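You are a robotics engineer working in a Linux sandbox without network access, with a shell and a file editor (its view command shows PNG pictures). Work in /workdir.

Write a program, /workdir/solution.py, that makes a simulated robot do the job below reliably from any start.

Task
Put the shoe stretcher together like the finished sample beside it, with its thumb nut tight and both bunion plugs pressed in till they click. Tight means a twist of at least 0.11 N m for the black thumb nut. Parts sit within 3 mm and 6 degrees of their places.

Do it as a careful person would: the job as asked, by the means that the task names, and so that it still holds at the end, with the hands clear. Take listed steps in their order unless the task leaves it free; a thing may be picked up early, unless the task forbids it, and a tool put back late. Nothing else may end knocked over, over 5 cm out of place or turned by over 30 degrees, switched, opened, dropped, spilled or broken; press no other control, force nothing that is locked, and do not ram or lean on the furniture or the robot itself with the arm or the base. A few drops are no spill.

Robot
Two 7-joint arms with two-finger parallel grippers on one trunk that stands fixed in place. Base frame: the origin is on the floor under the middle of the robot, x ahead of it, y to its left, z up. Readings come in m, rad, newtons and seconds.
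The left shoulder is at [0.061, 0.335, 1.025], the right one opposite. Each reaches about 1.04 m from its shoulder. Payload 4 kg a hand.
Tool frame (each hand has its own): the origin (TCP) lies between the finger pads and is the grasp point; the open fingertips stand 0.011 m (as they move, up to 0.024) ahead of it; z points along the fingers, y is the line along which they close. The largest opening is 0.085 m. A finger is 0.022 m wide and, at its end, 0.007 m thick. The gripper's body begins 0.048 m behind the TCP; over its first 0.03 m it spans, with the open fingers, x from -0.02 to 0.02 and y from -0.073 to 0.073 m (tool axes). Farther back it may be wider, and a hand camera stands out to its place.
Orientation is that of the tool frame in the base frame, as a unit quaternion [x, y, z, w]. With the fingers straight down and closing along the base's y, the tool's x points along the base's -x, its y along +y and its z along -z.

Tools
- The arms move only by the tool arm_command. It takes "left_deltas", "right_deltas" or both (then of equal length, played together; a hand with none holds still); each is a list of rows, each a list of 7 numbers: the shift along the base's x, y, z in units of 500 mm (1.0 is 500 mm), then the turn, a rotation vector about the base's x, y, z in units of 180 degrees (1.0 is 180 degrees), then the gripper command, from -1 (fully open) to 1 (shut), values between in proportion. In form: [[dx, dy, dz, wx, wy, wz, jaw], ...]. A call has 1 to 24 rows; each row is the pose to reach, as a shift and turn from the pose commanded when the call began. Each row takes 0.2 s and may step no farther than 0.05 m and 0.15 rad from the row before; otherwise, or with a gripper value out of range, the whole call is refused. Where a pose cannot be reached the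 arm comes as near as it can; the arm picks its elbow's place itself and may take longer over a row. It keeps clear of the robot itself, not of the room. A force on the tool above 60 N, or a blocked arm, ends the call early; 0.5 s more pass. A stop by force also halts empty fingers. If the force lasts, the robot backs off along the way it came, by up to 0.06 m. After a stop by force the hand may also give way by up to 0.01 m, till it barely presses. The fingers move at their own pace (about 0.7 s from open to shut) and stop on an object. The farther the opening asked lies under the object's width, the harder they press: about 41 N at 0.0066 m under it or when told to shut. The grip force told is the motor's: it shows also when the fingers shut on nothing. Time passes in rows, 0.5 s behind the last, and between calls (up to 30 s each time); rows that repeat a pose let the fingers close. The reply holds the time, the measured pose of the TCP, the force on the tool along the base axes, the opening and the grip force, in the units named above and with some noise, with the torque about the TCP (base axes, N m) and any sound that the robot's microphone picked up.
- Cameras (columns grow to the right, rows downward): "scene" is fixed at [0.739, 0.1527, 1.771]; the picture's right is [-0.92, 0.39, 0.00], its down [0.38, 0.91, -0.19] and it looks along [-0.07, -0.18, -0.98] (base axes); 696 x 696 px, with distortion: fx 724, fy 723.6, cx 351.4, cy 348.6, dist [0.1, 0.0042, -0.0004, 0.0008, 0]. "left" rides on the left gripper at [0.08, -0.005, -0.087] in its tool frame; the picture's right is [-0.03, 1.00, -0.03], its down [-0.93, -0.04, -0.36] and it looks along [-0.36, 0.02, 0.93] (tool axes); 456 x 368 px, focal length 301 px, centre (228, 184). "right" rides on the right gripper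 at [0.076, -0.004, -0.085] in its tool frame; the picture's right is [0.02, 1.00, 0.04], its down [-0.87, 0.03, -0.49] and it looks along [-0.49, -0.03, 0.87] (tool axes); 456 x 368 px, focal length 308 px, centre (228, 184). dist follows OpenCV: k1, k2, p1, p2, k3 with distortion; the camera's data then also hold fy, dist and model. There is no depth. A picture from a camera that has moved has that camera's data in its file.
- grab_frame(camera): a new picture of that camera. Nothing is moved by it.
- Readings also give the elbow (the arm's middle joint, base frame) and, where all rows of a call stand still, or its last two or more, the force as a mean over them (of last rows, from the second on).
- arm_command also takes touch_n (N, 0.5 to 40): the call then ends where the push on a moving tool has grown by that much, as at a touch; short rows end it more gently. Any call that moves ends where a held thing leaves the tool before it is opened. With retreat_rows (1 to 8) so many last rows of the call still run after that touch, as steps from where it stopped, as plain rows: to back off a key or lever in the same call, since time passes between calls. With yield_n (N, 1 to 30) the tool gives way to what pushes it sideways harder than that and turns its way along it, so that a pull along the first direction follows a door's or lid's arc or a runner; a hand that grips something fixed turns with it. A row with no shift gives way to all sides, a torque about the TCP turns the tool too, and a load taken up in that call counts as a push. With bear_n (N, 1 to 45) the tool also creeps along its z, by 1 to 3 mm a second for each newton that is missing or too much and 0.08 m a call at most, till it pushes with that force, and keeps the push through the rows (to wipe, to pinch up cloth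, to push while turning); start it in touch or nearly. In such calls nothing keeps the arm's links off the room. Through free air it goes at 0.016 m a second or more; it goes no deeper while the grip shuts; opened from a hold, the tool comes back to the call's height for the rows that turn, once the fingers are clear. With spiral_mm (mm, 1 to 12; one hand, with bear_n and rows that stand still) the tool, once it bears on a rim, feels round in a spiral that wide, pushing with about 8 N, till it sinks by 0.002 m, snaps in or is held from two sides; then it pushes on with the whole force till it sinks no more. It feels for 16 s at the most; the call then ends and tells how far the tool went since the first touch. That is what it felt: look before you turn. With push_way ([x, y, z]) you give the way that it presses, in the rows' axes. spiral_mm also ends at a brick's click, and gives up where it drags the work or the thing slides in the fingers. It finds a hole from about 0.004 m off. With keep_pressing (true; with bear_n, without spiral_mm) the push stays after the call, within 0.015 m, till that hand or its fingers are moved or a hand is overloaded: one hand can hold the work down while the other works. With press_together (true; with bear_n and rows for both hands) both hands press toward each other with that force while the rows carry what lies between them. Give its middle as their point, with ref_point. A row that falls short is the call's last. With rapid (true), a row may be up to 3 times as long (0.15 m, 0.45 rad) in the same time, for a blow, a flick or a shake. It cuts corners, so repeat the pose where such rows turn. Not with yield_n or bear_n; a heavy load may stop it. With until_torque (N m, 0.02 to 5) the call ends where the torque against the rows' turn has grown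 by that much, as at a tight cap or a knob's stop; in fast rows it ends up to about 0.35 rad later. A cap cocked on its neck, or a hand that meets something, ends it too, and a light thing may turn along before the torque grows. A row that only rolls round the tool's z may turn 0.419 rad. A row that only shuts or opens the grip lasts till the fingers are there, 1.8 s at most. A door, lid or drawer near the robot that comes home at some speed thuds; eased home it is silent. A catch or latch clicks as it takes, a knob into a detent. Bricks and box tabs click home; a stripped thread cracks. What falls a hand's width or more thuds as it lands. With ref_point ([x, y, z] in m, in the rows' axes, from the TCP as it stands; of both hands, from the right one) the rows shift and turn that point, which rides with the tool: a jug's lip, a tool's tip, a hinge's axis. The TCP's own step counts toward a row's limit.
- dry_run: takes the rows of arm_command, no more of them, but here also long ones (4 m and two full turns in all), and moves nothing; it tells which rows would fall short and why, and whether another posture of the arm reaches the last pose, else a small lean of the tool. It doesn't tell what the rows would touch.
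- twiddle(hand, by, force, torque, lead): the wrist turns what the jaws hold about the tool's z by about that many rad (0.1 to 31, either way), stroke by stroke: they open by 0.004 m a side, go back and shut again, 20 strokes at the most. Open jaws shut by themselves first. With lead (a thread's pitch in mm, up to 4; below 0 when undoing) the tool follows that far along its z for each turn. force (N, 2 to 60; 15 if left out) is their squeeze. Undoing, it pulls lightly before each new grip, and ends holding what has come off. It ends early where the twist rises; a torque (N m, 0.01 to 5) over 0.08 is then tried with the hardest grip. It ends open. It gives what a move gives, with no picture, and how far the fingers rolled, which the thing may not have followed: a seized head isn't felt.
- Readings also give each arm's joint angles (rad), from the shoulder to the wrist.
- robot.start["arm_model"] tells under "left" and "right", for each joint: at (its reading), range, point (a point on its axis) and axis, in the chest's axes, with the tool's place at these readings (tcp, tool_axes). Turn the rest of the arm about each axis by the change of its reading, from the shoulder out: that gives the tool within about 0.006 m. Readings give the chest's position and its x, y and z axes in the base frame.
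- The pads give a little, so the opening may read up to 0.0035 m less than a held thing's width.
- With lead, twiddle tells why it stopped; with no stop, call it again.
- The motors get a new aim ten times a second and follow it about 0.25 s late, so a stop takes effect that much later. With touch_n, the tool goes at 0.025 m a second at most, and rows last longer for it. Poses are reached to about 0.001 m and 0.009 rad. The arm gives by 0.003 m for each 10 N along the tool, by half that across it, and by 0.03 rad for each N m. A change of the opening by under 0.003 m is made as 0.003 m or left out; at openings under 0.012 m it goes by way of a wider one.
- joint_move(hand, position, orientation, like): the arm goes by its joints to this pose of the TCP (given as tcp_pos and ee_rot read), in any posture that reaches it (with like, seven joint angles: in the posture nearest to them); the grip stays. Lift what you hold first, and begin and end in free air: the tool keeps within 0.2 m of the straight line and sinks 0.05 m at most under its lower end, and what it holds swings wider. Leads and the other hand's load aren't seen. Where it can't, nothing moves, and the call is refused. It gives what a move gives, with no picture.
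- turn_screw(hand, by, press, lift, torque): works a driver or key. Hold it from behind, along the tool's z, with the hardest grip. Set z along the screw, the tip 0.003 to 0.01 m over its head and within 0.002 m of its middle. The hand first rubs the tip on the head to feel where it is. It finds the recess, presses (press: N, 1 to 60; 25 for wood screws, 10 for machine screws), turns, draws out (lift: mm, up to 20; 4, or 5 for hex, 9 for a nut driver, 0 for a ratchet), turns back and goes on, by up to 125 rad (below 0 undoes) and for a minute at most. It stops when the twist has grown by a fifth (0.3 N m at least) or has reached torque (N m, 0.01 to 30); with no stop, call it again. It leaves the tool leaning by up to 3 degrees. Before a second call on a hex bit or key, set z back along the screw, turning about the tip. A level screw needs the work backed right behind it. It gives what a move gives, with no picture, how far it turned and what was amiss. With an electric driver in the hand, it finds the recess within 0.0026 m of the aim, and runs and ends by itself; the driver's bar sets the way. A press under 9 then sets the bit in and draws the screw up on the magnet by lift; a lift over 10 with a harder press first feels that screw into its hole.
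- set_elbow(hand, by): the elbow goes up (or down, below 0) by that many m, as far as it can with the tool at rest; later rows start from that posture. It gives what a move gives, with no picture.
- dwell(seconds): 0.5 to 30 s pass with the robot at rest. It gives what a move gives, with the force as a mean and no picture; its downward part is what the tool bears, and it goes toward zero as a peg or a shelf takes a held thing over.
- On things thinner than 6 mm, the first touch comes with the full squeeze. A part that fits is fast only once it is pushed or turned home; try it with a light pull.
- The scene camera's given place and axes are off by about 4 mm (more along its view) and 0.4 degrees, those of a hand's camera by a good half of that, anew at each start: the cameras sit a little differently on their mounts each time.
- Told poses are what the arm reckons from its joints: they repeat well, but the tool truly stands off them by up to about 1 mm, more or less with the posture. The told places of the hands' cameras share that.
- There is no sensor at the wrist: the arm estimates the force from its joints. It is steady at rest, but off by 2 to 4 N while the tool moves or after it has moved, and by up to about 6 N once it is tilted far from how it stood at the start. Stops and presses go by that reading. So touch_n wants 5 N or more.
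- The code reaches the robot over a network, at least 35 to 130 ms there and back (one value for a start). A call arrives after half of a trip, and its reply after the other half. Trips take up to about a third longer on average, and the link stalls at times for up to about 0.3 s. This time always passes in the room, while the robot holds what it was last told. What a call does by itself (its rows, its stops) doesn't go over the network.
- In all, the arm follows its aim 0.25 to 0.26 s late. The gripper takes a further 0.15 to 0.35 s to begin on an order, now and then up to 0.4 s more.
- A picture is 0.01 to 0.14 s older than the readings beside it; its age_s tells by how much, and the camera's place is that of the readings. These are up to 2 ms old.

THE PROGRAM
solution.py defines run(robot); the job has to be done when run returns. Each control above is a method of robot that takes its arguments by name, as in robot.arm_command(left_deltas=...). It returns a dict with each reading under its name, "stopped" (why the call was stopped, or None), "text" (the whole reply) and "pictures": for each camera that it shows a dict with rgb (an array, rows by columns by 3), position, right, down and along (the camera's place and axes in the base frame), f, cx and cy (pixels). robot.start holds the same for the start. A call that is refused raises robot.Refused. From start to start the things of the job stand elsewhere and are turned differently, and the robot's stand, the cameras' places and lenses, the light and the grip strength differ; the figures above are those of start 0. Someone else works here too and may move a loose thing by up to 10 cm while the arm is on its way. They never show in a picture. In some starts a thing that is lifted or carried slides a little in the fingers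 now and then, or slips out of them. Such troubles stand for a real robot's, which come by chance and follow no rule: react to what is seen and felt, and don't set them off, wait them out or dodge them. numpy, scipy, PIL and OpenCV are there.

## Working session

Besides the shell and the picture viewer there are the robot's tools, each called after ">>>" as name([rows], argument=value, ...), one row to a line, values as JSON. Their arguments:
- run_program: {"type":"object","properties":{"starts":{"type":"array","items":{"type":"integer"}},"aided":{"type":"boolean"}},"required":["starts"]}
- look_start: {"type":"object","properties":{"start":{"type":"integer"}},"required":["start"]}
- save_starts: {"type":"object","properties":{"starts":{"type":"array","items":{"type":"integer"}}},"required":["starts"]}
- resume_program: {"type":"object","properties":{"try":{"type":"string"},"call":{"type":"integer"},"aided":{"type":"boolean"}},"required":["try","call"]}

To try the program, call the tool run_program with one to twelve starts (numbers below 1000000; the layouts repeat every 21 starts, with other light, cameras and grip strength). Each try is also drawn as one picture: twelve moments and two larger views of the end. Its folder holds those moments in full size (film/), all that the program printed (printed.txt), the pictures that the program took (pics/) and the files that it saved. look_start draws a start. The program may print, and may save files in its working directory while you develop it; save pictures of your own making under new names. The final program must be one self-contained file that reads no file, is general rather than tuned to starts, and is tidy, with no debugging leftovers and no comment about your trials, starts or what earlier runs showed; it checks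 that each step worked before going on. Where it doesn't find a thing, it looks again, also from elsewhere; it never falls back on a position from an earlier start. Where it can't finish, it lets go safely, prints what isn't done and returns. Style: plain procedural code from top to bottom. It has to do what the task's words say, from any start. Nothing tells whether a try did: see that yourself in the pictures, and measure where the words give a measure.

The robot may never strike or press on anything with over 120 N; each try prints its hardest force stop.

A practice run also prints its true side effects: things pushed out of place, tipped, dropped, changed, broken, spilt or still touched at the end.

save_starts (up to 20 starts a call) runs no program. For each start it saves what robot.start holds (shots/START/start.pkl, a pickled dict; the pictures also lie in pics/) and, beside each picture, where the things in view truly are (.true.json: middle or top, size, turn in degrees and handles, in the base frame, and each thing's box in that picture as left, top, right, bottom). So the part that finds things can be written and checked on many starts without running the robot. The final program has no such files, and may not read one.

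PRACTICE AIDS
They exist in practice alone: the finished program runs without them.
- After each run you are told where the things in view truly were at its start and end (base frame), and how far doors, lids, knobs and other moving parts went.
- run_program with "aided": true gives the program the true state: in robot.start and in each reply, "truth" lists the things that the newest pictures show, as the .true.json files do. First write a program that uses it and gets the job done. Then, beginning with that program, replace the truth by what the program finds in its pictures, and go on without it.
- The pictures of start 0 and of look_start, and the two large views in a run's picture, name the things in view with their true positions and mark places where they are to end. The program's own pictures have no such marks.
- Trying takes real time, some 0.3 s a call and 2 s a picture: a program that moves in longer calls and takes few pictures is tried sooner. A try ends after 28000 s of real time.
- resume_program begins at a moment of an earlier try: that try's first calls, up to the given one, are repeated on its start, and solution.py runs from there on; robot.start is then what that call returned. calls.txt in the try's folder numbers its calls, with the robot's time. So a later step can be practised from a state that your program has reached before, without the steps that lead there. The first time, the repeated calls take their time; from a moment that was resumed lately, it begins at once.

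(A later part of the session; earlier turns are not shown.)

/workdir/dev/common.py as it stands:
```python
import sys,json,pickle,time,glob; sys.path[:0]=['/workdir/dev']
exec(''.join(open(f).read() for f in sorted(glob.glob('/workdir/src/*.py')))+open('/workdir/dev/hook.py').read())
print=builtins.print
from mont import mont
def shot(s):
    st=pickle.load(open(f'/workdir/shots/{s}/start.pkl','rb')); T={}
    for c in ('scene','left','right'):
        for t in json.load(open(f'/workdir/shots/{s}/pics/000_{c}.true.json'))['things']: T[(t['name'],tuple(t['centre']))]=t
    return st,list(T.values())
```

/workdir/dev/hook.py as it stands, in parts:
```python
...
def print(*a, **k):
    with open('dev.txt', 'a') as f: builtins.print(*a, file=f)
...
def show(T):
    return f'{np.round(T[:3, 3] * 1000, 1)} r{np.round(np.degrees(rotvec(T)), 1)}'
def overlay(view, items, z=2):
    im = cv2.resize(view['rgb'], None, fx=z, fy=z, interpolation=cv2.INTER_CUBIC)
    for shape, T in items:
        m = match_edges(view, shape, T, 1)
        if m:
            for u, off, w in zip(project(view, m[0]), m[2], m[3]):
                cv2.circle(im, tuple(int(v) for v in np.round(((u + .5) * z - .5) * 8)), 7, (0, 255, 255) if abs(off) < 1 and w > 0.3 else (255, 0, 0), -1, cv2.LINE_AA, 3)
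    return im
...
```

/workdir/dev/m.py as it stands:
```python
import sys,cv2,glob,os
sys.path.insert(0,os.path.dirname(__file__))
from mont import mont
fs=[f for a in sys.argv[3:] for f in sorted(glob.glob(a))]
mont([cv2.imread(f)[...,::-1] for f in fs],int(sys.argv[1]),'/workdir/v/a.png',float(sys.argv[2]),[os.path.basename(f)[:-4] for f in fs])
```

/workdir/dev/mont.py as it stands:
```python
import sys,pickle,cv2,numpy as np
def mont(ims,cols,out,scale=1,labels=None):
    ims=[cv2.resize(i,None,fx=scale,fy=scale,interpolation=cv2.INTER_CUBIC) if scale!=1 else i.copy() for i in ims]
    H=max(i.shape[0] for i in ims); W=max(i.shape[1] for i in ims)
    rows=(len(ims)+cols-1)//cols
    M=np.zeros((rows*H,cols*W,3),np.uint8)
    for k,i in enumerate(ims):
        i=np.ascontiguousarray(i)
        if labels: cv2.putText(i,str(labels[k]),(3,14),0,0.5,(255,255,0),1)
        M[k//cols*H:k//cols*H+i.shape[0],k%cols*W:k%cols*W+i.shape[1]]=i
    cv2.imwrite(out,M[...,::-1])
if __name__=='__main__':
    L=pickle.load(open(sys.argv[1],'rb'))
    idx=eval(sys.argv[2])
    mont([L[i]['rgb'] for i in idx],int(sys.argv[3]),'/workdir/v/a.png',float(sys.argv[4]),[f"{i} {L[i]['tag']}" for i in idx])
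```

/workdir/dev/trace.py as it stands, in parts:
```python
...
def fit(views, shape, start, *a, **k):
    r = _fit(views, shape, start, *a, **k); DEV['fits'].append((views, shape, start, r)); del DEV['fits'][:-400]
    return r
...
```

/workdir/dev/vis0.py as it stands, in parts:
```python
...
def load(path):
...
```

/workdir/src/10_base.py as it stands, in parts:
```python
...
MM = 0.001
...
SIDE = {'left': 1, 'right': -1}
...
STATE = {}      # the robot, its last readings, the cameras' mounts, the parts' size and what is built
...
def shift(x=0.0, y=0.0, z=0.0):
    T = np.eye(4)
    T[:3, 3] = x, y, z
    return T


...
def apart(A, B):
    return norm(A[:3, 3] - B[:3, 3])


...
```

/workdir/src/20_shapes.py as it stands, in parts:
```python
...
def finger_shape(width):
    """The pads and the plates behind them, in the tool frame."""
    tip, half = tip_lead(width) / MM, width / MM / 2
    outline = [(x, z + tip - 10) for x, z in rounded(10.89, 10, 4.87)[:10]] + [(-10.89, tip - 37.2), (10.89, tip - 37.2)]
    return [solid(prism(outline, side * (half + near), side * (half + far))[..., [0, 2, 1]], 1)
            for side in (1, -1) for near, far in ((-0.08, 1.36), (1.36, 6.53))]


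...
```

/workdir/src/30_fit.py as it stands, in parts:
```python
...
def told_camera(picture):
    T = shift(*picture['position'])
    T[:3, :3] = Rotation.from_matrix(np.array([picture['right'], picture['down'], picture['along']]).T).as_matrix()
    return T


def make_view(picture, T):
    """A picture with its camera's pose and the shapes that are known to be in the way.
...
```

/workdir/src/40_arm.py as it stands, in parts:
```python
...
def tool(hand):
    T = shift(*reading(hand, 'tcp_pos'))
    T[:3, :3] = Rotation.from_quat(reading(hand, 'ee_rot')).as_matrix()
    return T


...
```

```bash
cd /workdir; d=runs/019_start15; head -42 $d/dev.txt | cut -c1-230; grep -c . $d/dev.txt; grep sight_spindle $d/dev.txt | awk '{print $4,$5,$NF}' | tr '\n' ';'
```

```text
size_up() #0 t=0.0 real=0
   #2 joint_move left [380.  449.9 980.2] r[  0.4 180.   -0.4] F[-0.2 -1.4  0.8] M[ 0.17 -0.18  0.04] q[-1.216  1.082 -1.972  1.888  0.97   1.751  2.314] []
   #4 joint_move right [ 380.3 -450.1  979.6] r[  0.2 180.   -0.2] F[ 0.3 -0.7  0. ] M[ 0.19 -0.11  0.11] q[-1.215  1.079 -1.967  1.888  0.972  1.749  2.311] []
   #6 joint_move right [ 380.2 -450.3  979.4] r[  -0.2 -179.9    0.4] F[ 0.5 -0.9  0. ] M[0.18 0.04 0.15] q[-1.22   1.066 -1.955  1.888  0.967  1.735  2.321] []
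   #10 joint_move left [380.1 450.3 979.5] r[  0.4 179.9  -0.2] F[-1.3 -1.1  0.6] M[ 0.11 -0.15  0.14] q[-1.223  1.07  -1.96   1.89   0.967  1.735  2.325] []
   #13 joint_move left [380.1 450.4 979.6] r[  0.4 179.9   0. ] F[-1.9 -0.8  0.6] M[ 0.05 -0.14  0.03] q[-1.229  1.056 -1.948  1.89   0.96   1.721  2.335] []
   #15 joint_move right [ 379.9 -450.5  980.1] r[  0.  180.   -0.2] F[ 0.4 -0.8  0.3] M[0.18 0.08 0.1 ] q[-1.232  1.047 -1.939  1.888  0.955  1.712  2.34 ] []
 note_missing((spindle)) -> None +sample [802. 152.] +label [745. 218.] +spindle [666. -14.] +long toe block [ 686. -255.] +short toe block [ 568. -230.] +heel block [674. 303.] +holder [552. -57.] +bridge plate [587. 142.] +thumb
 inspect(spindle) #16 t=28.3 real=29
   #17 joint_move right [ 379.8 -450.3  979.9] r[  0. 180.   0.] F[ 0.3 -0.5  0.2] M[0.13 0.05 0.05] q[-1.239  1.038 -1.932  1.89   0.949  1.7    2.349] []
  measure(spindle) -> ([667.8 -18.6 735.6] r[ -0.   -0.  -95.9], 0.7411, 0.9805) share 0.74 moved [4.6 2.3 5.6] r[-0.  -0.   0.4] vs truth [ 2.2 -1.3 -5.4] o001
  measure(spindle) -> ([667.7 -18.7 735.8] r[ -0.   -0.  -95.9], 0.74, 0.9799) share 0.74 moved [ 0.1 -0.1  0.1] r[-0. -0.  0.] vs truth [ 2.1 -1.3 -5.2] o002
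 inspect -> 0.9799
   #25 joint_move left [379.5 450.  980.2] r[ -0.2 179.9   0.2] F[-2.3 -2.6  0. ] M[ 0.38 -0.45  0.15] q[-1.239  1.037 -1.93   1.892  0.949  1.7    2.346] []
   #26 joint_move right [ 379.8 -450.   979.9] r[  0.  180.   -0.2] F[0.8 0.1 0.4] M[-0.01  0.09  0.12] q[-1.244  1.023 -1.918  1.888  0.942  1.684  2.363] []
   #28 joint_move left [379.4 450.2 980.1] r[   0.2 -180.    -0.4] F[-2.  -2.2  0.3] M[ 0.28 -0.41  0.2 ] q[-1.246  1.021 -1.916  1.892  0.941  1.681  2.361] []
   #29 joint_move right [ 379.9 -450.   979.8] r[  0.  180.   -0.2] F[ 0.8 -0.3  0.5] M[0.08 0.   0.09] q[-1.25   1.012 -1.908  1.888  0.935  1.672  2.372] []
 note_missing((sample, label, holder)) -> None +sample [802. 147.] +label [746. 211.] +long toe block [ 689. -259.] +short toe block [ 571. -234.] +heel block [675. 296.] +holder [554. -62.] +bridge plate [589. 136.] +thumb nut [5
fit_part(long toe block) #30 t=48.6 real=53
   #31 joint_move left [379.6 450.  980. ] r[ -0.2 179.9   0.2] F[-2.3 -2.   0.6] M[ 0.22 -0.43  0.15] q[-1.251  1.011 -1.906  1.89   0.935  1.669  2.37 ] []
   #32 joint_move right [ 380.  -450.   979.7] r[  0. 180.   0.] F[ 0.6 -0.6  0.7] M[0.05 0.02 0.06] q[-1.255  1.004 -1.899  1.888  0.932  1.662  2.381] []
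 inspect(long toe block) #33 t=53.7 real=57
   #34 joint_move left [379.5 450.1 980.1] r[   0.2 -180.    -0.4] F[-2.3 -2.3  0.7] M[ 0.29 -0.41  0.1 ] q[-1.255  1.002 -1.899  1.89   0.93   1.66   2.377] []
  measure(long toe block) -> ([ 685.4 -254.3  742.2] r[  0.    0.  147.9], 0.8701, 1) share 0.87 moved [ 0.2  0.  -0. ] r[ 0. -0.  0.] vs truth [ 0.3 -0.4  1.2] o003
 inspect -> 1
 take(right, long toe block, G<[-7.8  9.8 29. ] r[  0. 180.   0.] c0.2 o54>) #40 t=60.3 real=64
   #41 joint_move left [379.4 450.2 980.1] r[   0.2 -180.    -0.4] F[-2.2 -1.7  0.2] M[ 0.18 -0.55  0.06] q[-1.258  0.993 -1.892  1.89   0.927  1.651  2.386] []
  lower 8N -> False left [ 0.  -0.3  0. ] dF [-0.4  0.   0.7] #53
 take -> None share 0.91 moved [0.5 0.5 0.1] r[-0.  -0.   0.1] vs truth [ 0.7 -0.6  1.3] o004
 put_on(right, [54.5 14.1  2.7] r[-0.  0. -0.]) #55 t=83.9 real=87
  check_hold(right) -> None share 0.97 moved [-0.1  0.3 -0.4] r[-0.1 -0.2  0.2] vs truth [-0.2 -0.7  1.2] o005
  check_hold(right) -> None share 0.96 moved [-0.  -0.  -0.1] r[0.  0.1 0. ] vs truth [ 0.4 -0.4  0.7] o006
  sight_spindle() -> RAISED share 0.43 moved [-0.1 -2.3 -1.4] r[ 0.  -0.  -0.6] vs truth [ 0.4 -1.  -6.7] o007
 put_on -> RAISED
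fit_part -> RAISED
long toe block: the spindle has been moved
recover() #63 t=92.0 real=102
   #64 joint_move left [379.6 449.8 980.1] r[   0.2 -180.    -0.2] F[-1.3 -1.3 -0.2] M[ 0.07 -0.25  0.06] q[-1.265  0.977 -1.876  1.89   0.916  1.634  2.4  ] []
 plan_stopover(long toe block, [ 685.4 -254.3  742.2] r[  0.    0.  147.9]) -> (right, G<[-7.8  9.5 29.5] r[  -0.1 -179.8    0.1] c0.0 o0>, [ 681.3 -252.   735.8] r[ -0.   0. 146.])
 lay_down(right, [ 681.3 -252.   735.8] r[ -0.   0. 146.]) #64 t=93.1 real=104
  lower 6N -> True left [ 0.9 -0.4  9.4] dF [0.1 0.1 1.1] #68
   #75 joint_move right [ 379.8 -450.   979.9] r[  0.2 179.8  -0.2] F[ 0.8  0.2 -0.2] M[0.05 0.13 0.14] q[-1.234  1.051 -1.946  1.894  0.958  1.714  2.334] []
525
share 0.43 o007;share 0.44 o014;share 0.41 o021;share 0.43 o028;share 0.47 o035;share 0.41 o042;share 0.44 o049;share 0.39 o056;share 0.71 o063;share 0.76 o065;share 0.78 o066;share 0.74 o072;share 0.83 o074;share 0.74 o075;share 0.68 o081;share 0.67 o083;share 0.59 o084;share 0.75 o092;share 0.68 o094;share 0.62 o095;share 0.76 o102;share 0.77 o104;share 0.61 o105;
```

```bash
cd /workdir && d=runs/019_start15; grep -v joint_move $d/dev.txt | grep -n 'measure(spindle\|off_seat ->\|RAISED share' | cut -c1-200 | tail -32; python3 -c "
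import json
for t in json.load(open('shots/15/pics/000_scene.true.json'))['things']: print(t['name'],t['size'])"; python3 dev/m.py 2 0.9 "$d/o002*" "$d/o007*" $(grep 'sight_spindle.*RAISED' $d/dev.txt | tail -1 | awk -v d=$d '{print d"/"$NF"*"}') $(grep 'take -> RAISED' $d/dev.txt | tail -1 | awk -v d=$d '{print d"/"$NF"*"}')
```

```text
75:  measure(spindle) -> ([668.  -17.5 736.3] r[ -0.   -0.  -95.9], 0.7468, 1) share 0.75 moved [-0.9  0.1  0.6] r[-0.  -0.   0.1] vs truth [ 2.4 -0.1 -4.7] o022
76:  measure(spindle) -> ([668.  -17.5 736.3] r[ -0.   -0.  -95.9], 0.7457, 1) share 0.75 moved [-0. -0.  0.] r[-0. -0. -0.] vs truth [ 2.4 -0.1 -4.7] o023
87:  sight_spindle() -> RAISED share 0.43 moved [ 1.1 -3.  -1.3] r[ 0.  -0.  -0.7] vs truth [-0. -1. -6.] o028
98:  measure(spindle) -> ([667.9 -17.5 736.4] r[ -0.  -0. -96.], 0.7289, 1) share 0.73 moved [-0.9 -0.   0.7] r[ 0. -0.  0.] vs truth [ 2.3 -0.1 -4.6] o029
99:  measure(spindle) -> ([667.9 -17.5 736.4] r[ -0.  -0. -96.], 0.7337, 1) share 0.73 moved [ 8.2 -1.   0.6] r[-0.  -0.   0.5] vs truth [ 2.4 -0.1 -4.6] o030
110:  sight_spindle() -> RAISED share 0.47 moved [ 1.  -3.   0.2] r[ 0.  -0.  -0.7] vs truth [ 0.1 -0.9 -4.4] o035
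121:  measure(spindle) -> ([668.2 -17.4 736.2] r[ -0.    0.  -95.9], 0.7332, 1) share 0.73 moved [-1.   0.3  0.4] r[-0.  -0.   0.1] vs truth [ 2.5 -0.1 -4.8] o036
122:  measure(spindle) -> ([668.2 -17.4 736.2] r[ -0.    0.  -95.9], 0.7326, 1) share 0.73 moved [-0.  0.  0.] r[-0. -0.  0.] vs truth [ 2.5 -0.1 -4.8] o037
133:  sight_spindle() -> RAISED share 0.41 moved [ 1.3 -2.9 -2.1] r[ 0.  -0.  -0.6] vs truth [ 0.1 -1.1 -7. ] o042
144:  measure(spindle) -> ([668.1 -17.3 736.3] r[ -0.    0.  -95.9], 0.7261, 1) share 0.73 moved [-1.1  0.1  0.6] r[-0.  -0.   0.1] vs truth [ 2.4  0.1 -4.7] o043
145:  measure(spindle) -> ([668.1 -17.3 736.4] r[ -0.    0.  -95.9], 0.7274, 1) share 0.73 moved [-0.  0.  0.] r[-0. -0.  0.] vs truth [ 2.4  0.1 -4.6] o044
156:  sight_spindle() -> RAISED share 0.44 moved [ 1.2 -2.8 -0.3] r[ 0.  -0.  -0.4] vs truth [-0.  -0.9 -4.9] o049
167:  measure(spindle) -> ([668.3 -17.3 736.3] r[ -0.   -0.  -95.9], 0.723, 1) share 0.72 moved [-1.2  0.3  0.5] r[-0.  -0.   0.1] vs truth [ 2.6  0.1 -4.7] o050
168:  measure(spindle) -> ([668.3 -17.3 736.3] r[ -0.   -0.  -95.9], 0.7223, 1) share 0.72 moved [0. 0. 0.] r[-0. -0.  0.] vs truth [ 2.6  0.1 -4.7] o051
179:  sight_spindle() -> RAISED share 0.39 moved [ 1.4 -2.7 -3.2] r[ 0.  -0.  -0.4] vs truth [ 0.2 -1.  -7.9] o056
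190:  measure(spindle) -> ([667.7 -17.4 736.7] r[ -0.  -0. -96.], 0.7442, 1) share 0.74 moved [-0.9 -0.2  0.9] r[ 0. -0.  0.] vs truth [ 2.2 -0.1 -4.3] o057
191:  measure(spindle) -> ([667.7 -17.4 736.7] r[ -0.  -0. -96.], 0.7438, 1) share 0.74 moved [ 0. -0.  0.] r[ 0. -0.  0.] vs truth [ 2.2 -0.1 -4.3] o058
209: off_seat -> [0.4 0.1 0.6] r[ 0.2 -0.3 -0.1] share 0.86 moved [0.4 0.1 0.6] r[ 0.2 -0.3 -0.1] vs truth [ 0.5 -0.1  0.5] o067
228: off_seat -> [ 0.  -0.5  0.1] r[-0.2 -0.3 -0.4] share 0.95 moved [ 0.  -0.5  0.1] r[-0.2 -0.3 -0.4] vs truth [-0.5 -0.   1.1] o076
247: off_seat -> [-0.1  0.3 -0.5] r[-0.2 -0.4  0.3] share 0.60 moved [-0.1  0.3 -0.5] r[-0.2 -0.4  0.3] vs truth [-0.2 -0.8 -2.5] o085
254: take -> RAISED share 0.80 moved [-1.6 -2.   5.2] r[ 0.  -0.  -0.1] vs truth [ 0.3 -0.1  0.6] o087
275: off_seat -> [ 0.4  0.1 -0.2] r[ 1.   0.1 -0.5] share 0.71 moved [ 0.3  0.2 -0.2] r[ 1.   0.3 16.7] vs truth [-0.8  0.1  0.8] o096
295: off_seat -> [-1.  -0.2  5. ] r[-0.2  4.8 -0.1] share 0.57 moved [-1.  -0.2  5. ] r[-0.2  4.8 -0.1] vs truth [-0.1 -0.3  1.1] o106
301:  take -> RAISED share 0.68 moved [ 1.3  0.7 -5.9] r[ 0.  -0.   0.3] vs truth [ 0.8 -0.8 -3.9] o107
310:  take -> RAISED share 0.63 moved [ 1.3  0.5 -5.9] r[-0.  -0.   0.2] vs truth [ 0.6 -0.8 -3.9] o108
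319:  take -> RAISED share 0.71 moved [ 1.4  0.8 -5.7] r[ 0.  -0.   0.2] vs truth [ 0.9 -0.9 -3.8] o109
328:  take -> RAISED share 0.70 moved [ 1.2  0.7 -5.8] r[ 0.  -0.   0.2] vs truth [ 0.8 -0.7 -3.9] o110
337:  take -> RAISED share 0.72 moved [ 1.3  0.7 -5.7] r[ 0.  -0.   0.2] vs truth [ 0.8 -0.8 -3.8] o111
346:  take -> RAISED share 0.68 moved [ 1.4  0.7 -5.4] r[ 0.  -0.   0.2] vs truth [ 0.8 -0.9 -3.5] o112
355:  take -> RAISED share 0.68 moved [ 1.3  0.7 -6. ] r[-0.  -0.   0.2] vs truth [ 0.8 -0.8 -4.1] o113
364:  take -> RAISED share 0.71 moved [ 1.4  0.8 -5.6] r[ 0.  -0.   0.2] vs truth [ 0.9 -0.9 -3.7] o114
373:  take -> RAISED share 0.71 moved [ 1.4  0.8 -5.5] r[ 0.  -0.   0.2] vs truth [ 0.9 -0.8 -3.6] o115
stretcher spindle [0.309, 0.066, 0.063]
long toe block [0.137, 0.036, 0.039]
short toe block [0.128, 0.037, 0.039]
brass bridge plate [0.024, 0.043, 0.008]
heel block [0.047, 0.051, 0.049]
black thumb nut [0.024, 0.024, 0.013]
white bunion plug [0.015, 0.015, 0.021]
white bunion plug [0.015, 0.015, 0.021]
stretcher work board [0.731, 0.328, 0.021]
```

View /workdir/v/a.png

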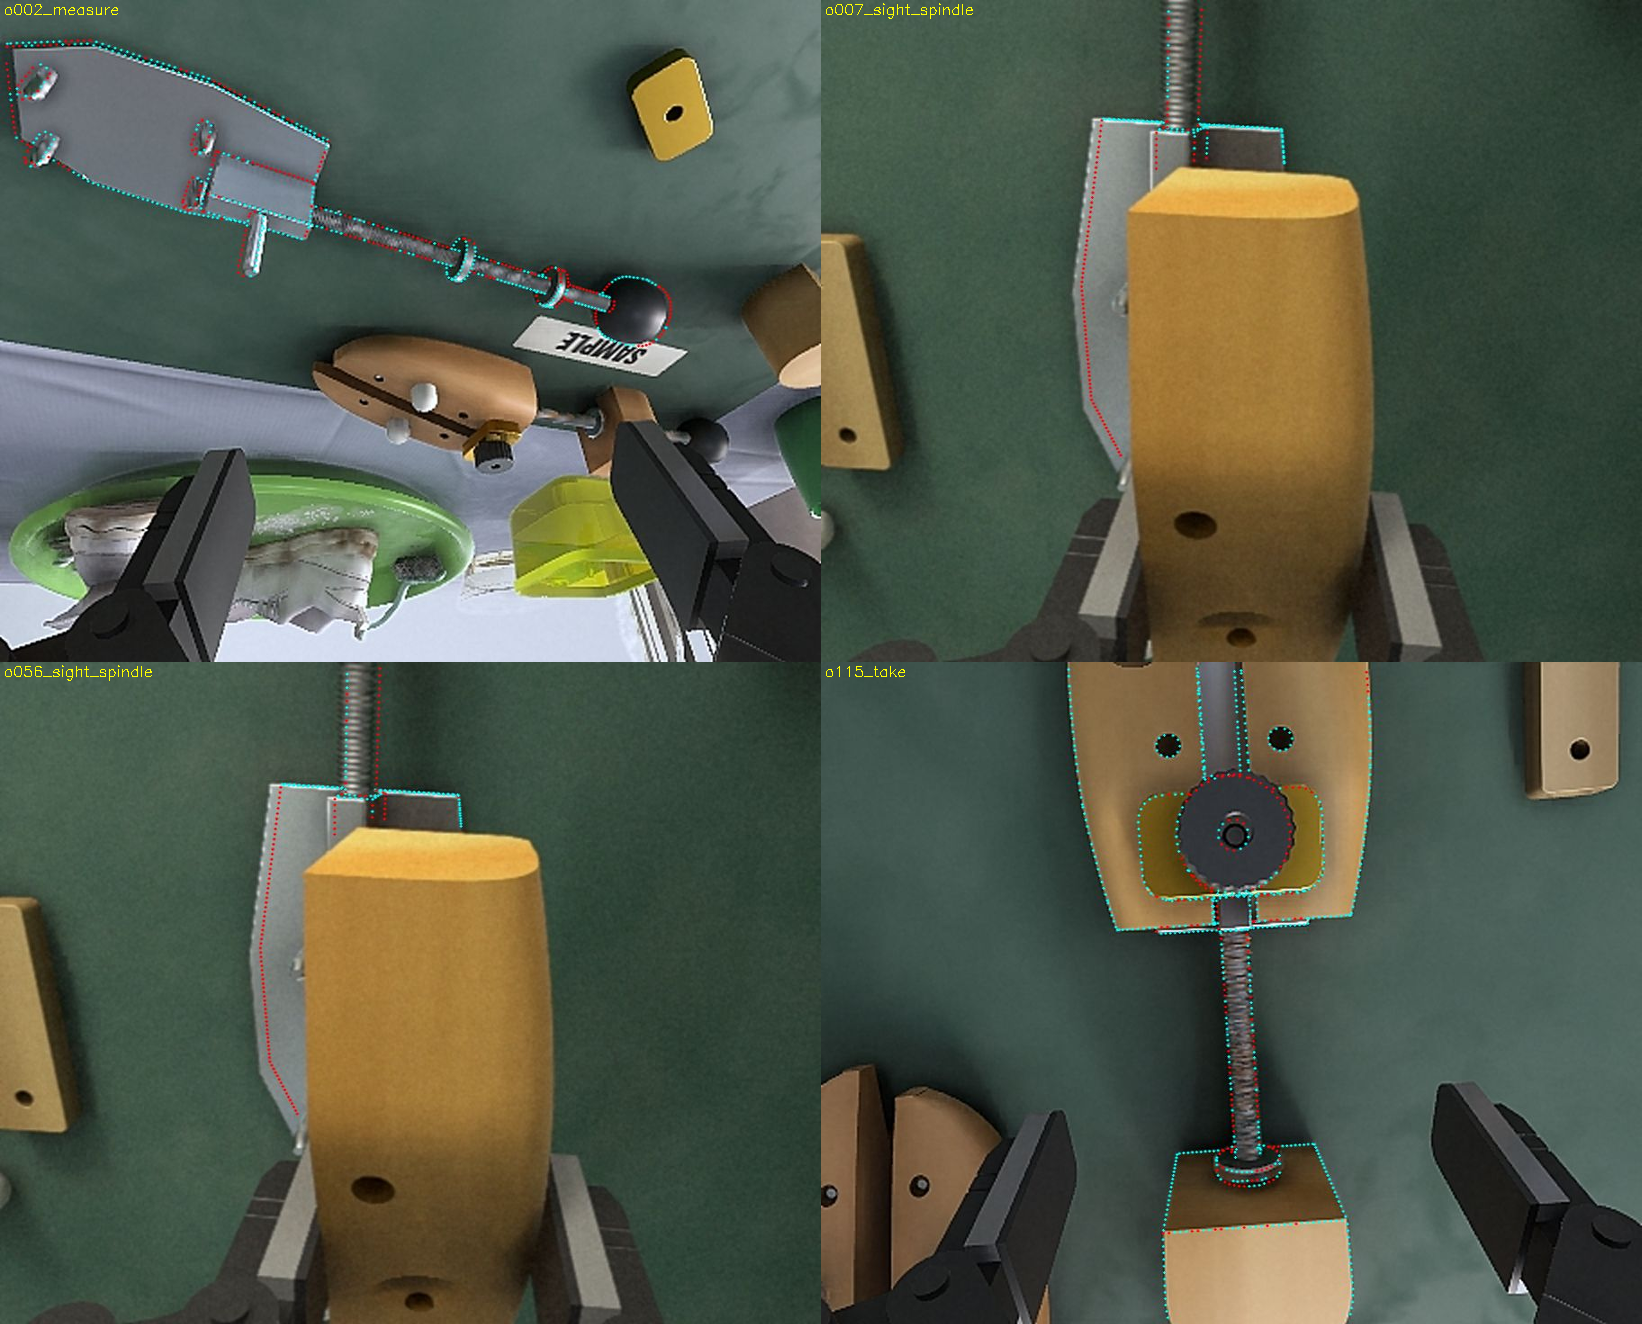

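```bash
cd /workdir && ls runs/019_start15/pics | head -12; head -c 600 runs/019_start15/calls.txt; cat runs/019_start15/pics/*left.json | head -c 900; cat > dev/t6.py <<'E'
exec(open('/workdir/dev/common.py').read())
def pic(f):
    j=json.load(open(f[:-4]+'.json')); return dict(j,rgb=cv2.imread(f)[...,::-1].copy())
s=15; st,tr=shot(s); STATE['readings']=st; ims=[]
for hand in SIDE:
    told=inv(tool(hand))@told_camera(st['pictures'][hand])
    f=[f for f in sorted(glob.glob(f'runs/019_start15/pics/*_{hand}.png')) if '000_' not in f][0]
    for picture in (dict(st['pictures'][hand],rgb=pic(f)['rgb']),st['pictures'][hand]):
        view,fingers=make_view(picture,told),finger_shape(.0853)
        starts = [shift(x, y, 0.7 * x) for x, y in itertools.product(np.arange(-4, 5, 2) * MM, repeat=2)]
        fits = sorted([fit([view], fingers, start, [2 * MM] * 3 + [0.003] * 3, (5, 3, 2, 1, 1), told) for start in starts],key=lambda r:-r[1])
        print(hand,f,[(show(r[0]),round(r[1],2)) for r in fits[:12:4]])
        ims.append(overlay(view,[(fingers,fits[0][0])]))
mont(ims,2,'v/a.png',.9)
E
python3 dev/t6.py
```

```text
000_left.json
000_left.png
000_right.json
000_right.png
000_scene.json
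000_scene.png
007_scene.json
007_scene.png
010_left.json
010_left.png
015_right.json
015_right.png
1 3.3 s arm_command
2 6.2 s joint_move
3 9.1 s arm_command
4 12.0 s joint_move
5 12.0 s grab_frame
6 12.9 s joint_move
7 16.1 s arm_command
8 16.1 s grab_frame
9 19.3 s arm_command
10 20.1 s joint_move
11 23.4 s arm_command
12 23.5 s grab_frame
13 24.5 s joint_move
14 27.5 s arm_command
15 28.3 s joint_move
16 28.3 s grab_frame
17 32.9 s joint_move
18 36.5 s arm_command
19 36.6 s grab_frame
20 38.1 s arm_command
21 38.2 s grab_frame
22 39.4 s arm_command
23 39.5 s grab_frame
24 44.9 s arm_command
25 45.7 s joint_move
26 46.5 s joint_move
27 46.5 s grab_frame
28 47.8 s joint_move
29 48.6 s join{"position": [0.364, 0.1111, 1.1279], "right": [0.0522, 0.9979, 0.0384], "down": [0.9045, -0.0636, 0.4217], "along": [0.4232, 0.0127, -0.9059], "f": 295.1, "cx": 228.0, "cy": 184.0, "age_s": 0.053}{"position": [0.5395, 0.2015, 0.9824], "right": [0.047, 0.998, 0.0431], "down": [0.905, -0.0608, 0.421], "along": [0.4227, 0.0192, -0.9061], "f": 295.1, "cx": 228.0, "cy": 184.0, "age_s": 0.052}{"position": [0.5051, 0.0279, 0.9435], "right": [-0.3178, 0.9466, 0.0542], "down": [0.6164, 0.1629, 0.7704], "along": [0.7205, 0.2783, -0.6352], "f": 295.1, "cx": 228.0, "cy": 184.0, "age_s": 0.04}{"position": [0.5361, -0.0564, 0.9424], "right": [-0.3142, 0.9475, 0.0598], "down": [0.6122, 0.1541, 0.7755], "along": [0.7256, 0.2802, -0.6286], "f": 295.1, "cx": 228.0, "cy": 184.0, "age_s": 0.023}{"position": [0.52, -0.0136, 0.9425], "right": [-0.3142, 0.9476, 0.058], "down": [0.6111, 0.1551, 0.7761], "alongleft runs/019_start15/pics/010_left.png [('[-0.5 -1.6  0.4] r[ 0.  0. -0.]', np.float64(0.61)), ('[-0.5 -1.6 -1.2] r[0. 0. 0.]', np.float64(0.55)), ('[ 3.3 -4.3  2.5] r[ 0. -0.  0.]', np.float64(0.43))]
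left runs/019_start15/pics/010_left.png [('[-0.5 -1.7  0.4] r[ 0.  0. -0.]', np.float64(0.6)), ('[-0.5 -1.7  2.3] r[ 0. -0. -0.]', np.float64(0.56)), ('[2.9 0.2 2.6] r[0. 0. 0.]', np.float64(0.44))]
right runs/019_start15/pics/015_right.png [('[ 1.4  0.8 -2.6] r[0. 0. 0.]', np.float64(0.9)), ('[ 1.5  0.8 -0.2] r[ 0. -0. -0.]', np.float64(0.64)), ('[-2.4  3.4  2.3] r[ 0.  0. -0.]', np.float64(0.51))]
right runs/019_start15/pics/015_right.png [('[ 1.4  0.8 -2.6] r[ 0. -0.  0.]', np.float64(0.87)), ('[ 1.5  0.8 -0.1] r[ 0. -0.  0.]', np.float64(0.63)), ('[ 0.3  1.6 -1.1] r[0. 0. 0.]', np.float64(0.57))]
```

View /workdir/v/a.png

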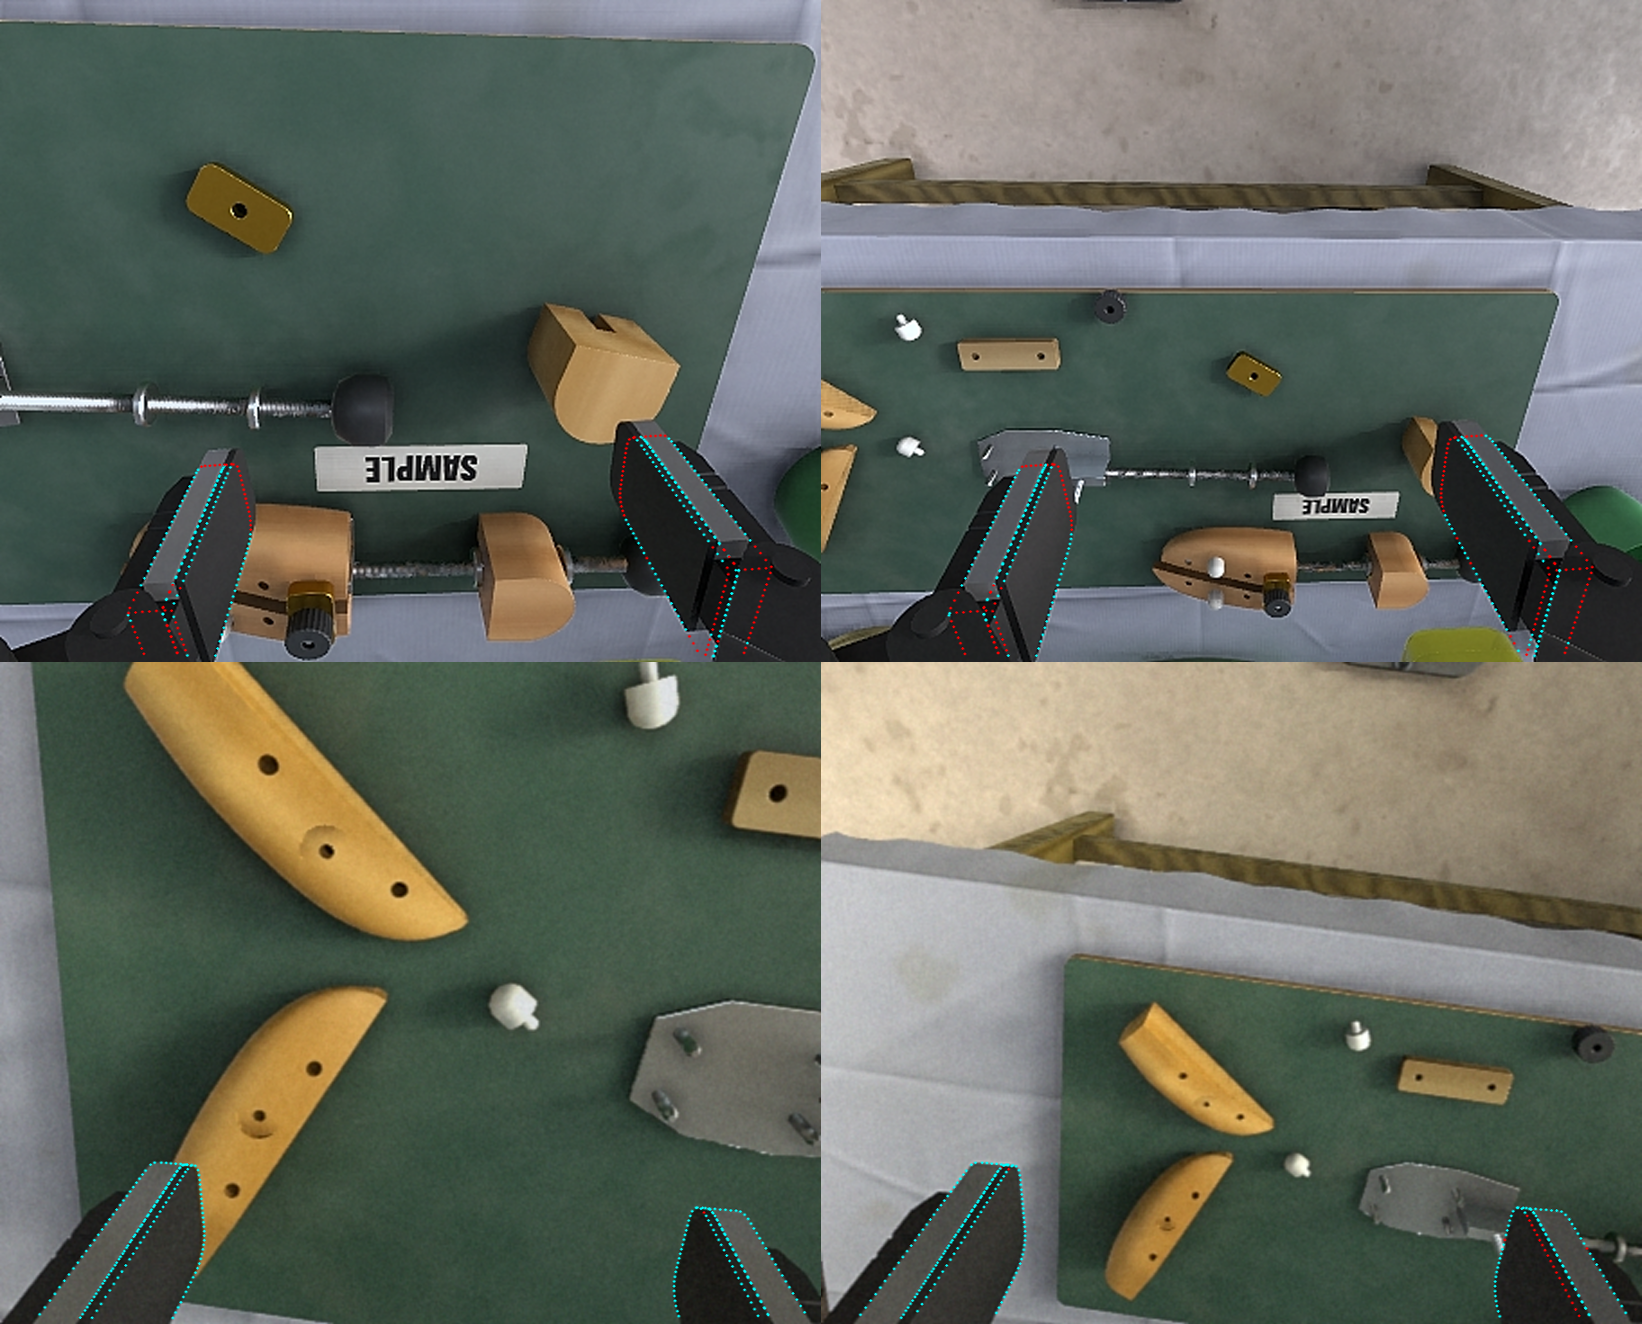

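```bash
cd /workdir && cat > dev/t6.py <<'E'
exec(open('/workdir/dev/common.py').read())
for s in eval(sys.argv[1]):
  st,tr=shot(s); STATE['readings']=st; out=f'{s}'
  for hand in SIDE:
    told=inv(tool(hand))@told_camera(st['pictures'][hand]); t0=time.time()
    view,fingers=make_view(st['pictures'][hand],told),finger_shape(st[hand+'_gripper_width'])
    starts = [shift(*p) for p in itertools.product(np.arange(-6, 7, 3) * MM, repeat=3)]
    fits = sorted([fit([view], fingers, start, [3 * MM] * 3 + [0.003] * 3, (6, 4, 2, 1, 1), told) for start in starts],key=lambda r:-r[1])
    sec=[r[1] for r in fits if apart(r[0],fits[0][0])>.001]
    out+=f' | {np.round(fits[0][0][:3,3]*1000,1)} {fits[0][1]:.2f} n{125-len(sec)} next {sec[0]:.2f}'
  print(out,round(time.time()-t0,1))
E
export OMP_NUM_THREADS=1 OPENBLAS_NUM_THREADS=1; (python3 dev/t6.py 'range(0,20)' > /tmp/a.txt 2>&1 &) ; python3 dev/t6.py 'range(20,40)' > /tmp/b.txt 2>&1; sleep 3; cat /tmp/a.txt /tmp/b.txt | sed 's/0\././g; s/  */ /g'
```

```text
0 | [ 1.2 .6 -3.1] .88 n9 next .61 | [ .9 .7 -1.4] .85 n7 next .65 2.0
1 | [-.1 -2.8 .4] .89 n12 next .66 | [ .4 -.3 -2.3] .85 n14 next .57 1.5
2 | [-1.9 .3 3.3] .88 n7 next .67 | [-3.5 2.7 2.1] .96 n11 next .72 1.6
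3 | [.8 1.5 .6] .82 n5 next .65 | [ .9 2.3 -1.3] .85 n14 next .60 1.8
4 | [ 3.3 -.6 -3.6] .84 n9 next .63 | [-1. .8 2.5] .86 n9 next .61 1.9
5 | [-1.3 .6 -4.2] .84 n6 next .60 | [-.6 -.2 1.5] .83 n6 next .64 2.0
6 | [ 1.8 2.8 -2.6] .87 n9 next .64 | [-1.2 3.1 -2.6] .86 n12 next .60 1.7
7 | [ 2.1 .9 -2.9] .86 n9 next .59 | [ 2.2 .1 -3.2] .82 n11 next .52 1.8
8 | [ .2 -1.9 1.9] .81 n7 next .62 | [-1.4 .6 3.1] .88 n10 next .63 1.9
9 | [-2.2 -1. .6] .83 n9 next .62 | [-1.3 .1 -2. ] .92 n11 next .66 1.6
10 | [-.3 -.7 1.1] .77 n7 next .62 | [ .3 .5 -4.3] .87 n10 next .64 1.8
11 | [.1 1.5 .1] .87 n7 next .69 | [-3.4 -1.1 4.3] .87 n11 next .66 1.7
12 | [ 2. .6 -.8] .80 n4 next .60 | [ 3. -1.1 -.5] .80 n5 next .61 2.6
13 | [-2.2 1.1 3.7] .80 n10 next .58 | [-1.5 .9 2.3] .86 n12 next .66 1.7
14 | [ 5.2 -3.1 -.7] .84 n6 next .62 | [-1. 1.2 .5] .83 n7 next .63 2.1
15 | [-.5 -1.7 5.8] .83 n6 next .60 | [ 1.4 .8 -2.6] .87 n7 next .62 1.6
16 | [ .6 1.5 -4.6] .91 n8 next .69 | [-1.1 .3 .8] .85 n9 next .64 1.9
17 | [ .7 -.8 1.2] .84 n7 next .63 | [ .4 2.7 -.9] .90 n8 next .66 1.9
18 | [ 3.1 -3.1 1.1] .79 n6 next .59 | [ .2 -2.6 -4.3] .92 n16 next .58 1.7
19 | [ 1. -1.2 -4.1] .83 n9 next .58 | [-2.3 .8 1.1] .85 n12 next .64 1.7
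20 | [-.2 2.3 -4.4] .88 n9 next .66 | [ 2.6 -.8 -.4] .85 n6 next .60 1.9
21 | [ 4.6 -.4 1.2] .81 n5 next .63 | [-2.2 -.6 3.8] .90 n13 next .72 1.5
22 | [ 1.6 1.6 -3.6] .87 n7 next .64 | [1.1 1.3 3.1] .74 n9 next .57 2.0
23 | [ 1. -1.3 -4.1] .87 n8 next .58 | [1.1 .1 .5] .78 n4 next .59 2.0
24 | [-.1 .6 1.9] .77 n6 next .57 | [1.9 1.6 2.7] .91 n14 next .70 1.5
25 | [1.1 .4 .4] .87 n13 next .64 | [ .4 1.5 -4. ] .91 n6 next .66 1.9
26 | [2.5 2.5 3. ] .84 n4 next .60 | [-3.2 -1.9 .4] .80 n14 next .62 1.8
27 | [-1. . 1.] .89 n7 next .67 | [-2.6 3.3 3.5] .84 n7 next .63 2.2
28 | [ .6 -.5 .9] .83 n10 next .61 | [-.7 2.2 3.6] .79 n9 next .56 2.2
29 | [ .5 1.8 -.7] .87 n6 next .66 | [-2. -2.3 -.4] .88 n13 next .67 1.9
30 | [1.9 .6 .8] .81 n7 next .62 | [1.9 1.4 .8] .85 n9 next .65 1.8
31 | [-.5 1.3 -1.5] .88 n7 next .70 | [-3.2 -. 3.5] .88 n9 next .66 1.8
32 | [-.2 1.1 -.4] .89 n10 next .72 | [ .2 -2. 2.9] .76 n8 next .59 2.2
33 | [-1.5 .3 -2.9] .87 n7 next .68 | [ .7 .2 -.5] .82 n8 next .60 2.2
34 | [-2. -1. 1.] .82 n9 next .64 | [.1 2.2 4.1] .82 n9 next .61 1.7
35 | [ .9 -2. -2.8] .84 n6 next .65 | [-.7 3.2 -.1] .81 n15 next .63 1.7
36 | [ .9 -1.2 -.9] .81 n6 next .60 | [-2.1 2.6 1.5] .83 n14 next .65 1.9
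37 | [ 1. -.5 -2.7] .85 n6 next .65 | [-.5 -.5 1.9] .81 n6 next .62 2.0
38 | [ 2.7 -.2 -.5] .85 n6 next .63 | [ 2.9 2. -.1] .84 n10 next .62 1.7
39 | [-. -.1 4.1] .85 n7 next .61 | [-.7 -.6 2.8] .86 n7 next .64 2.3
```

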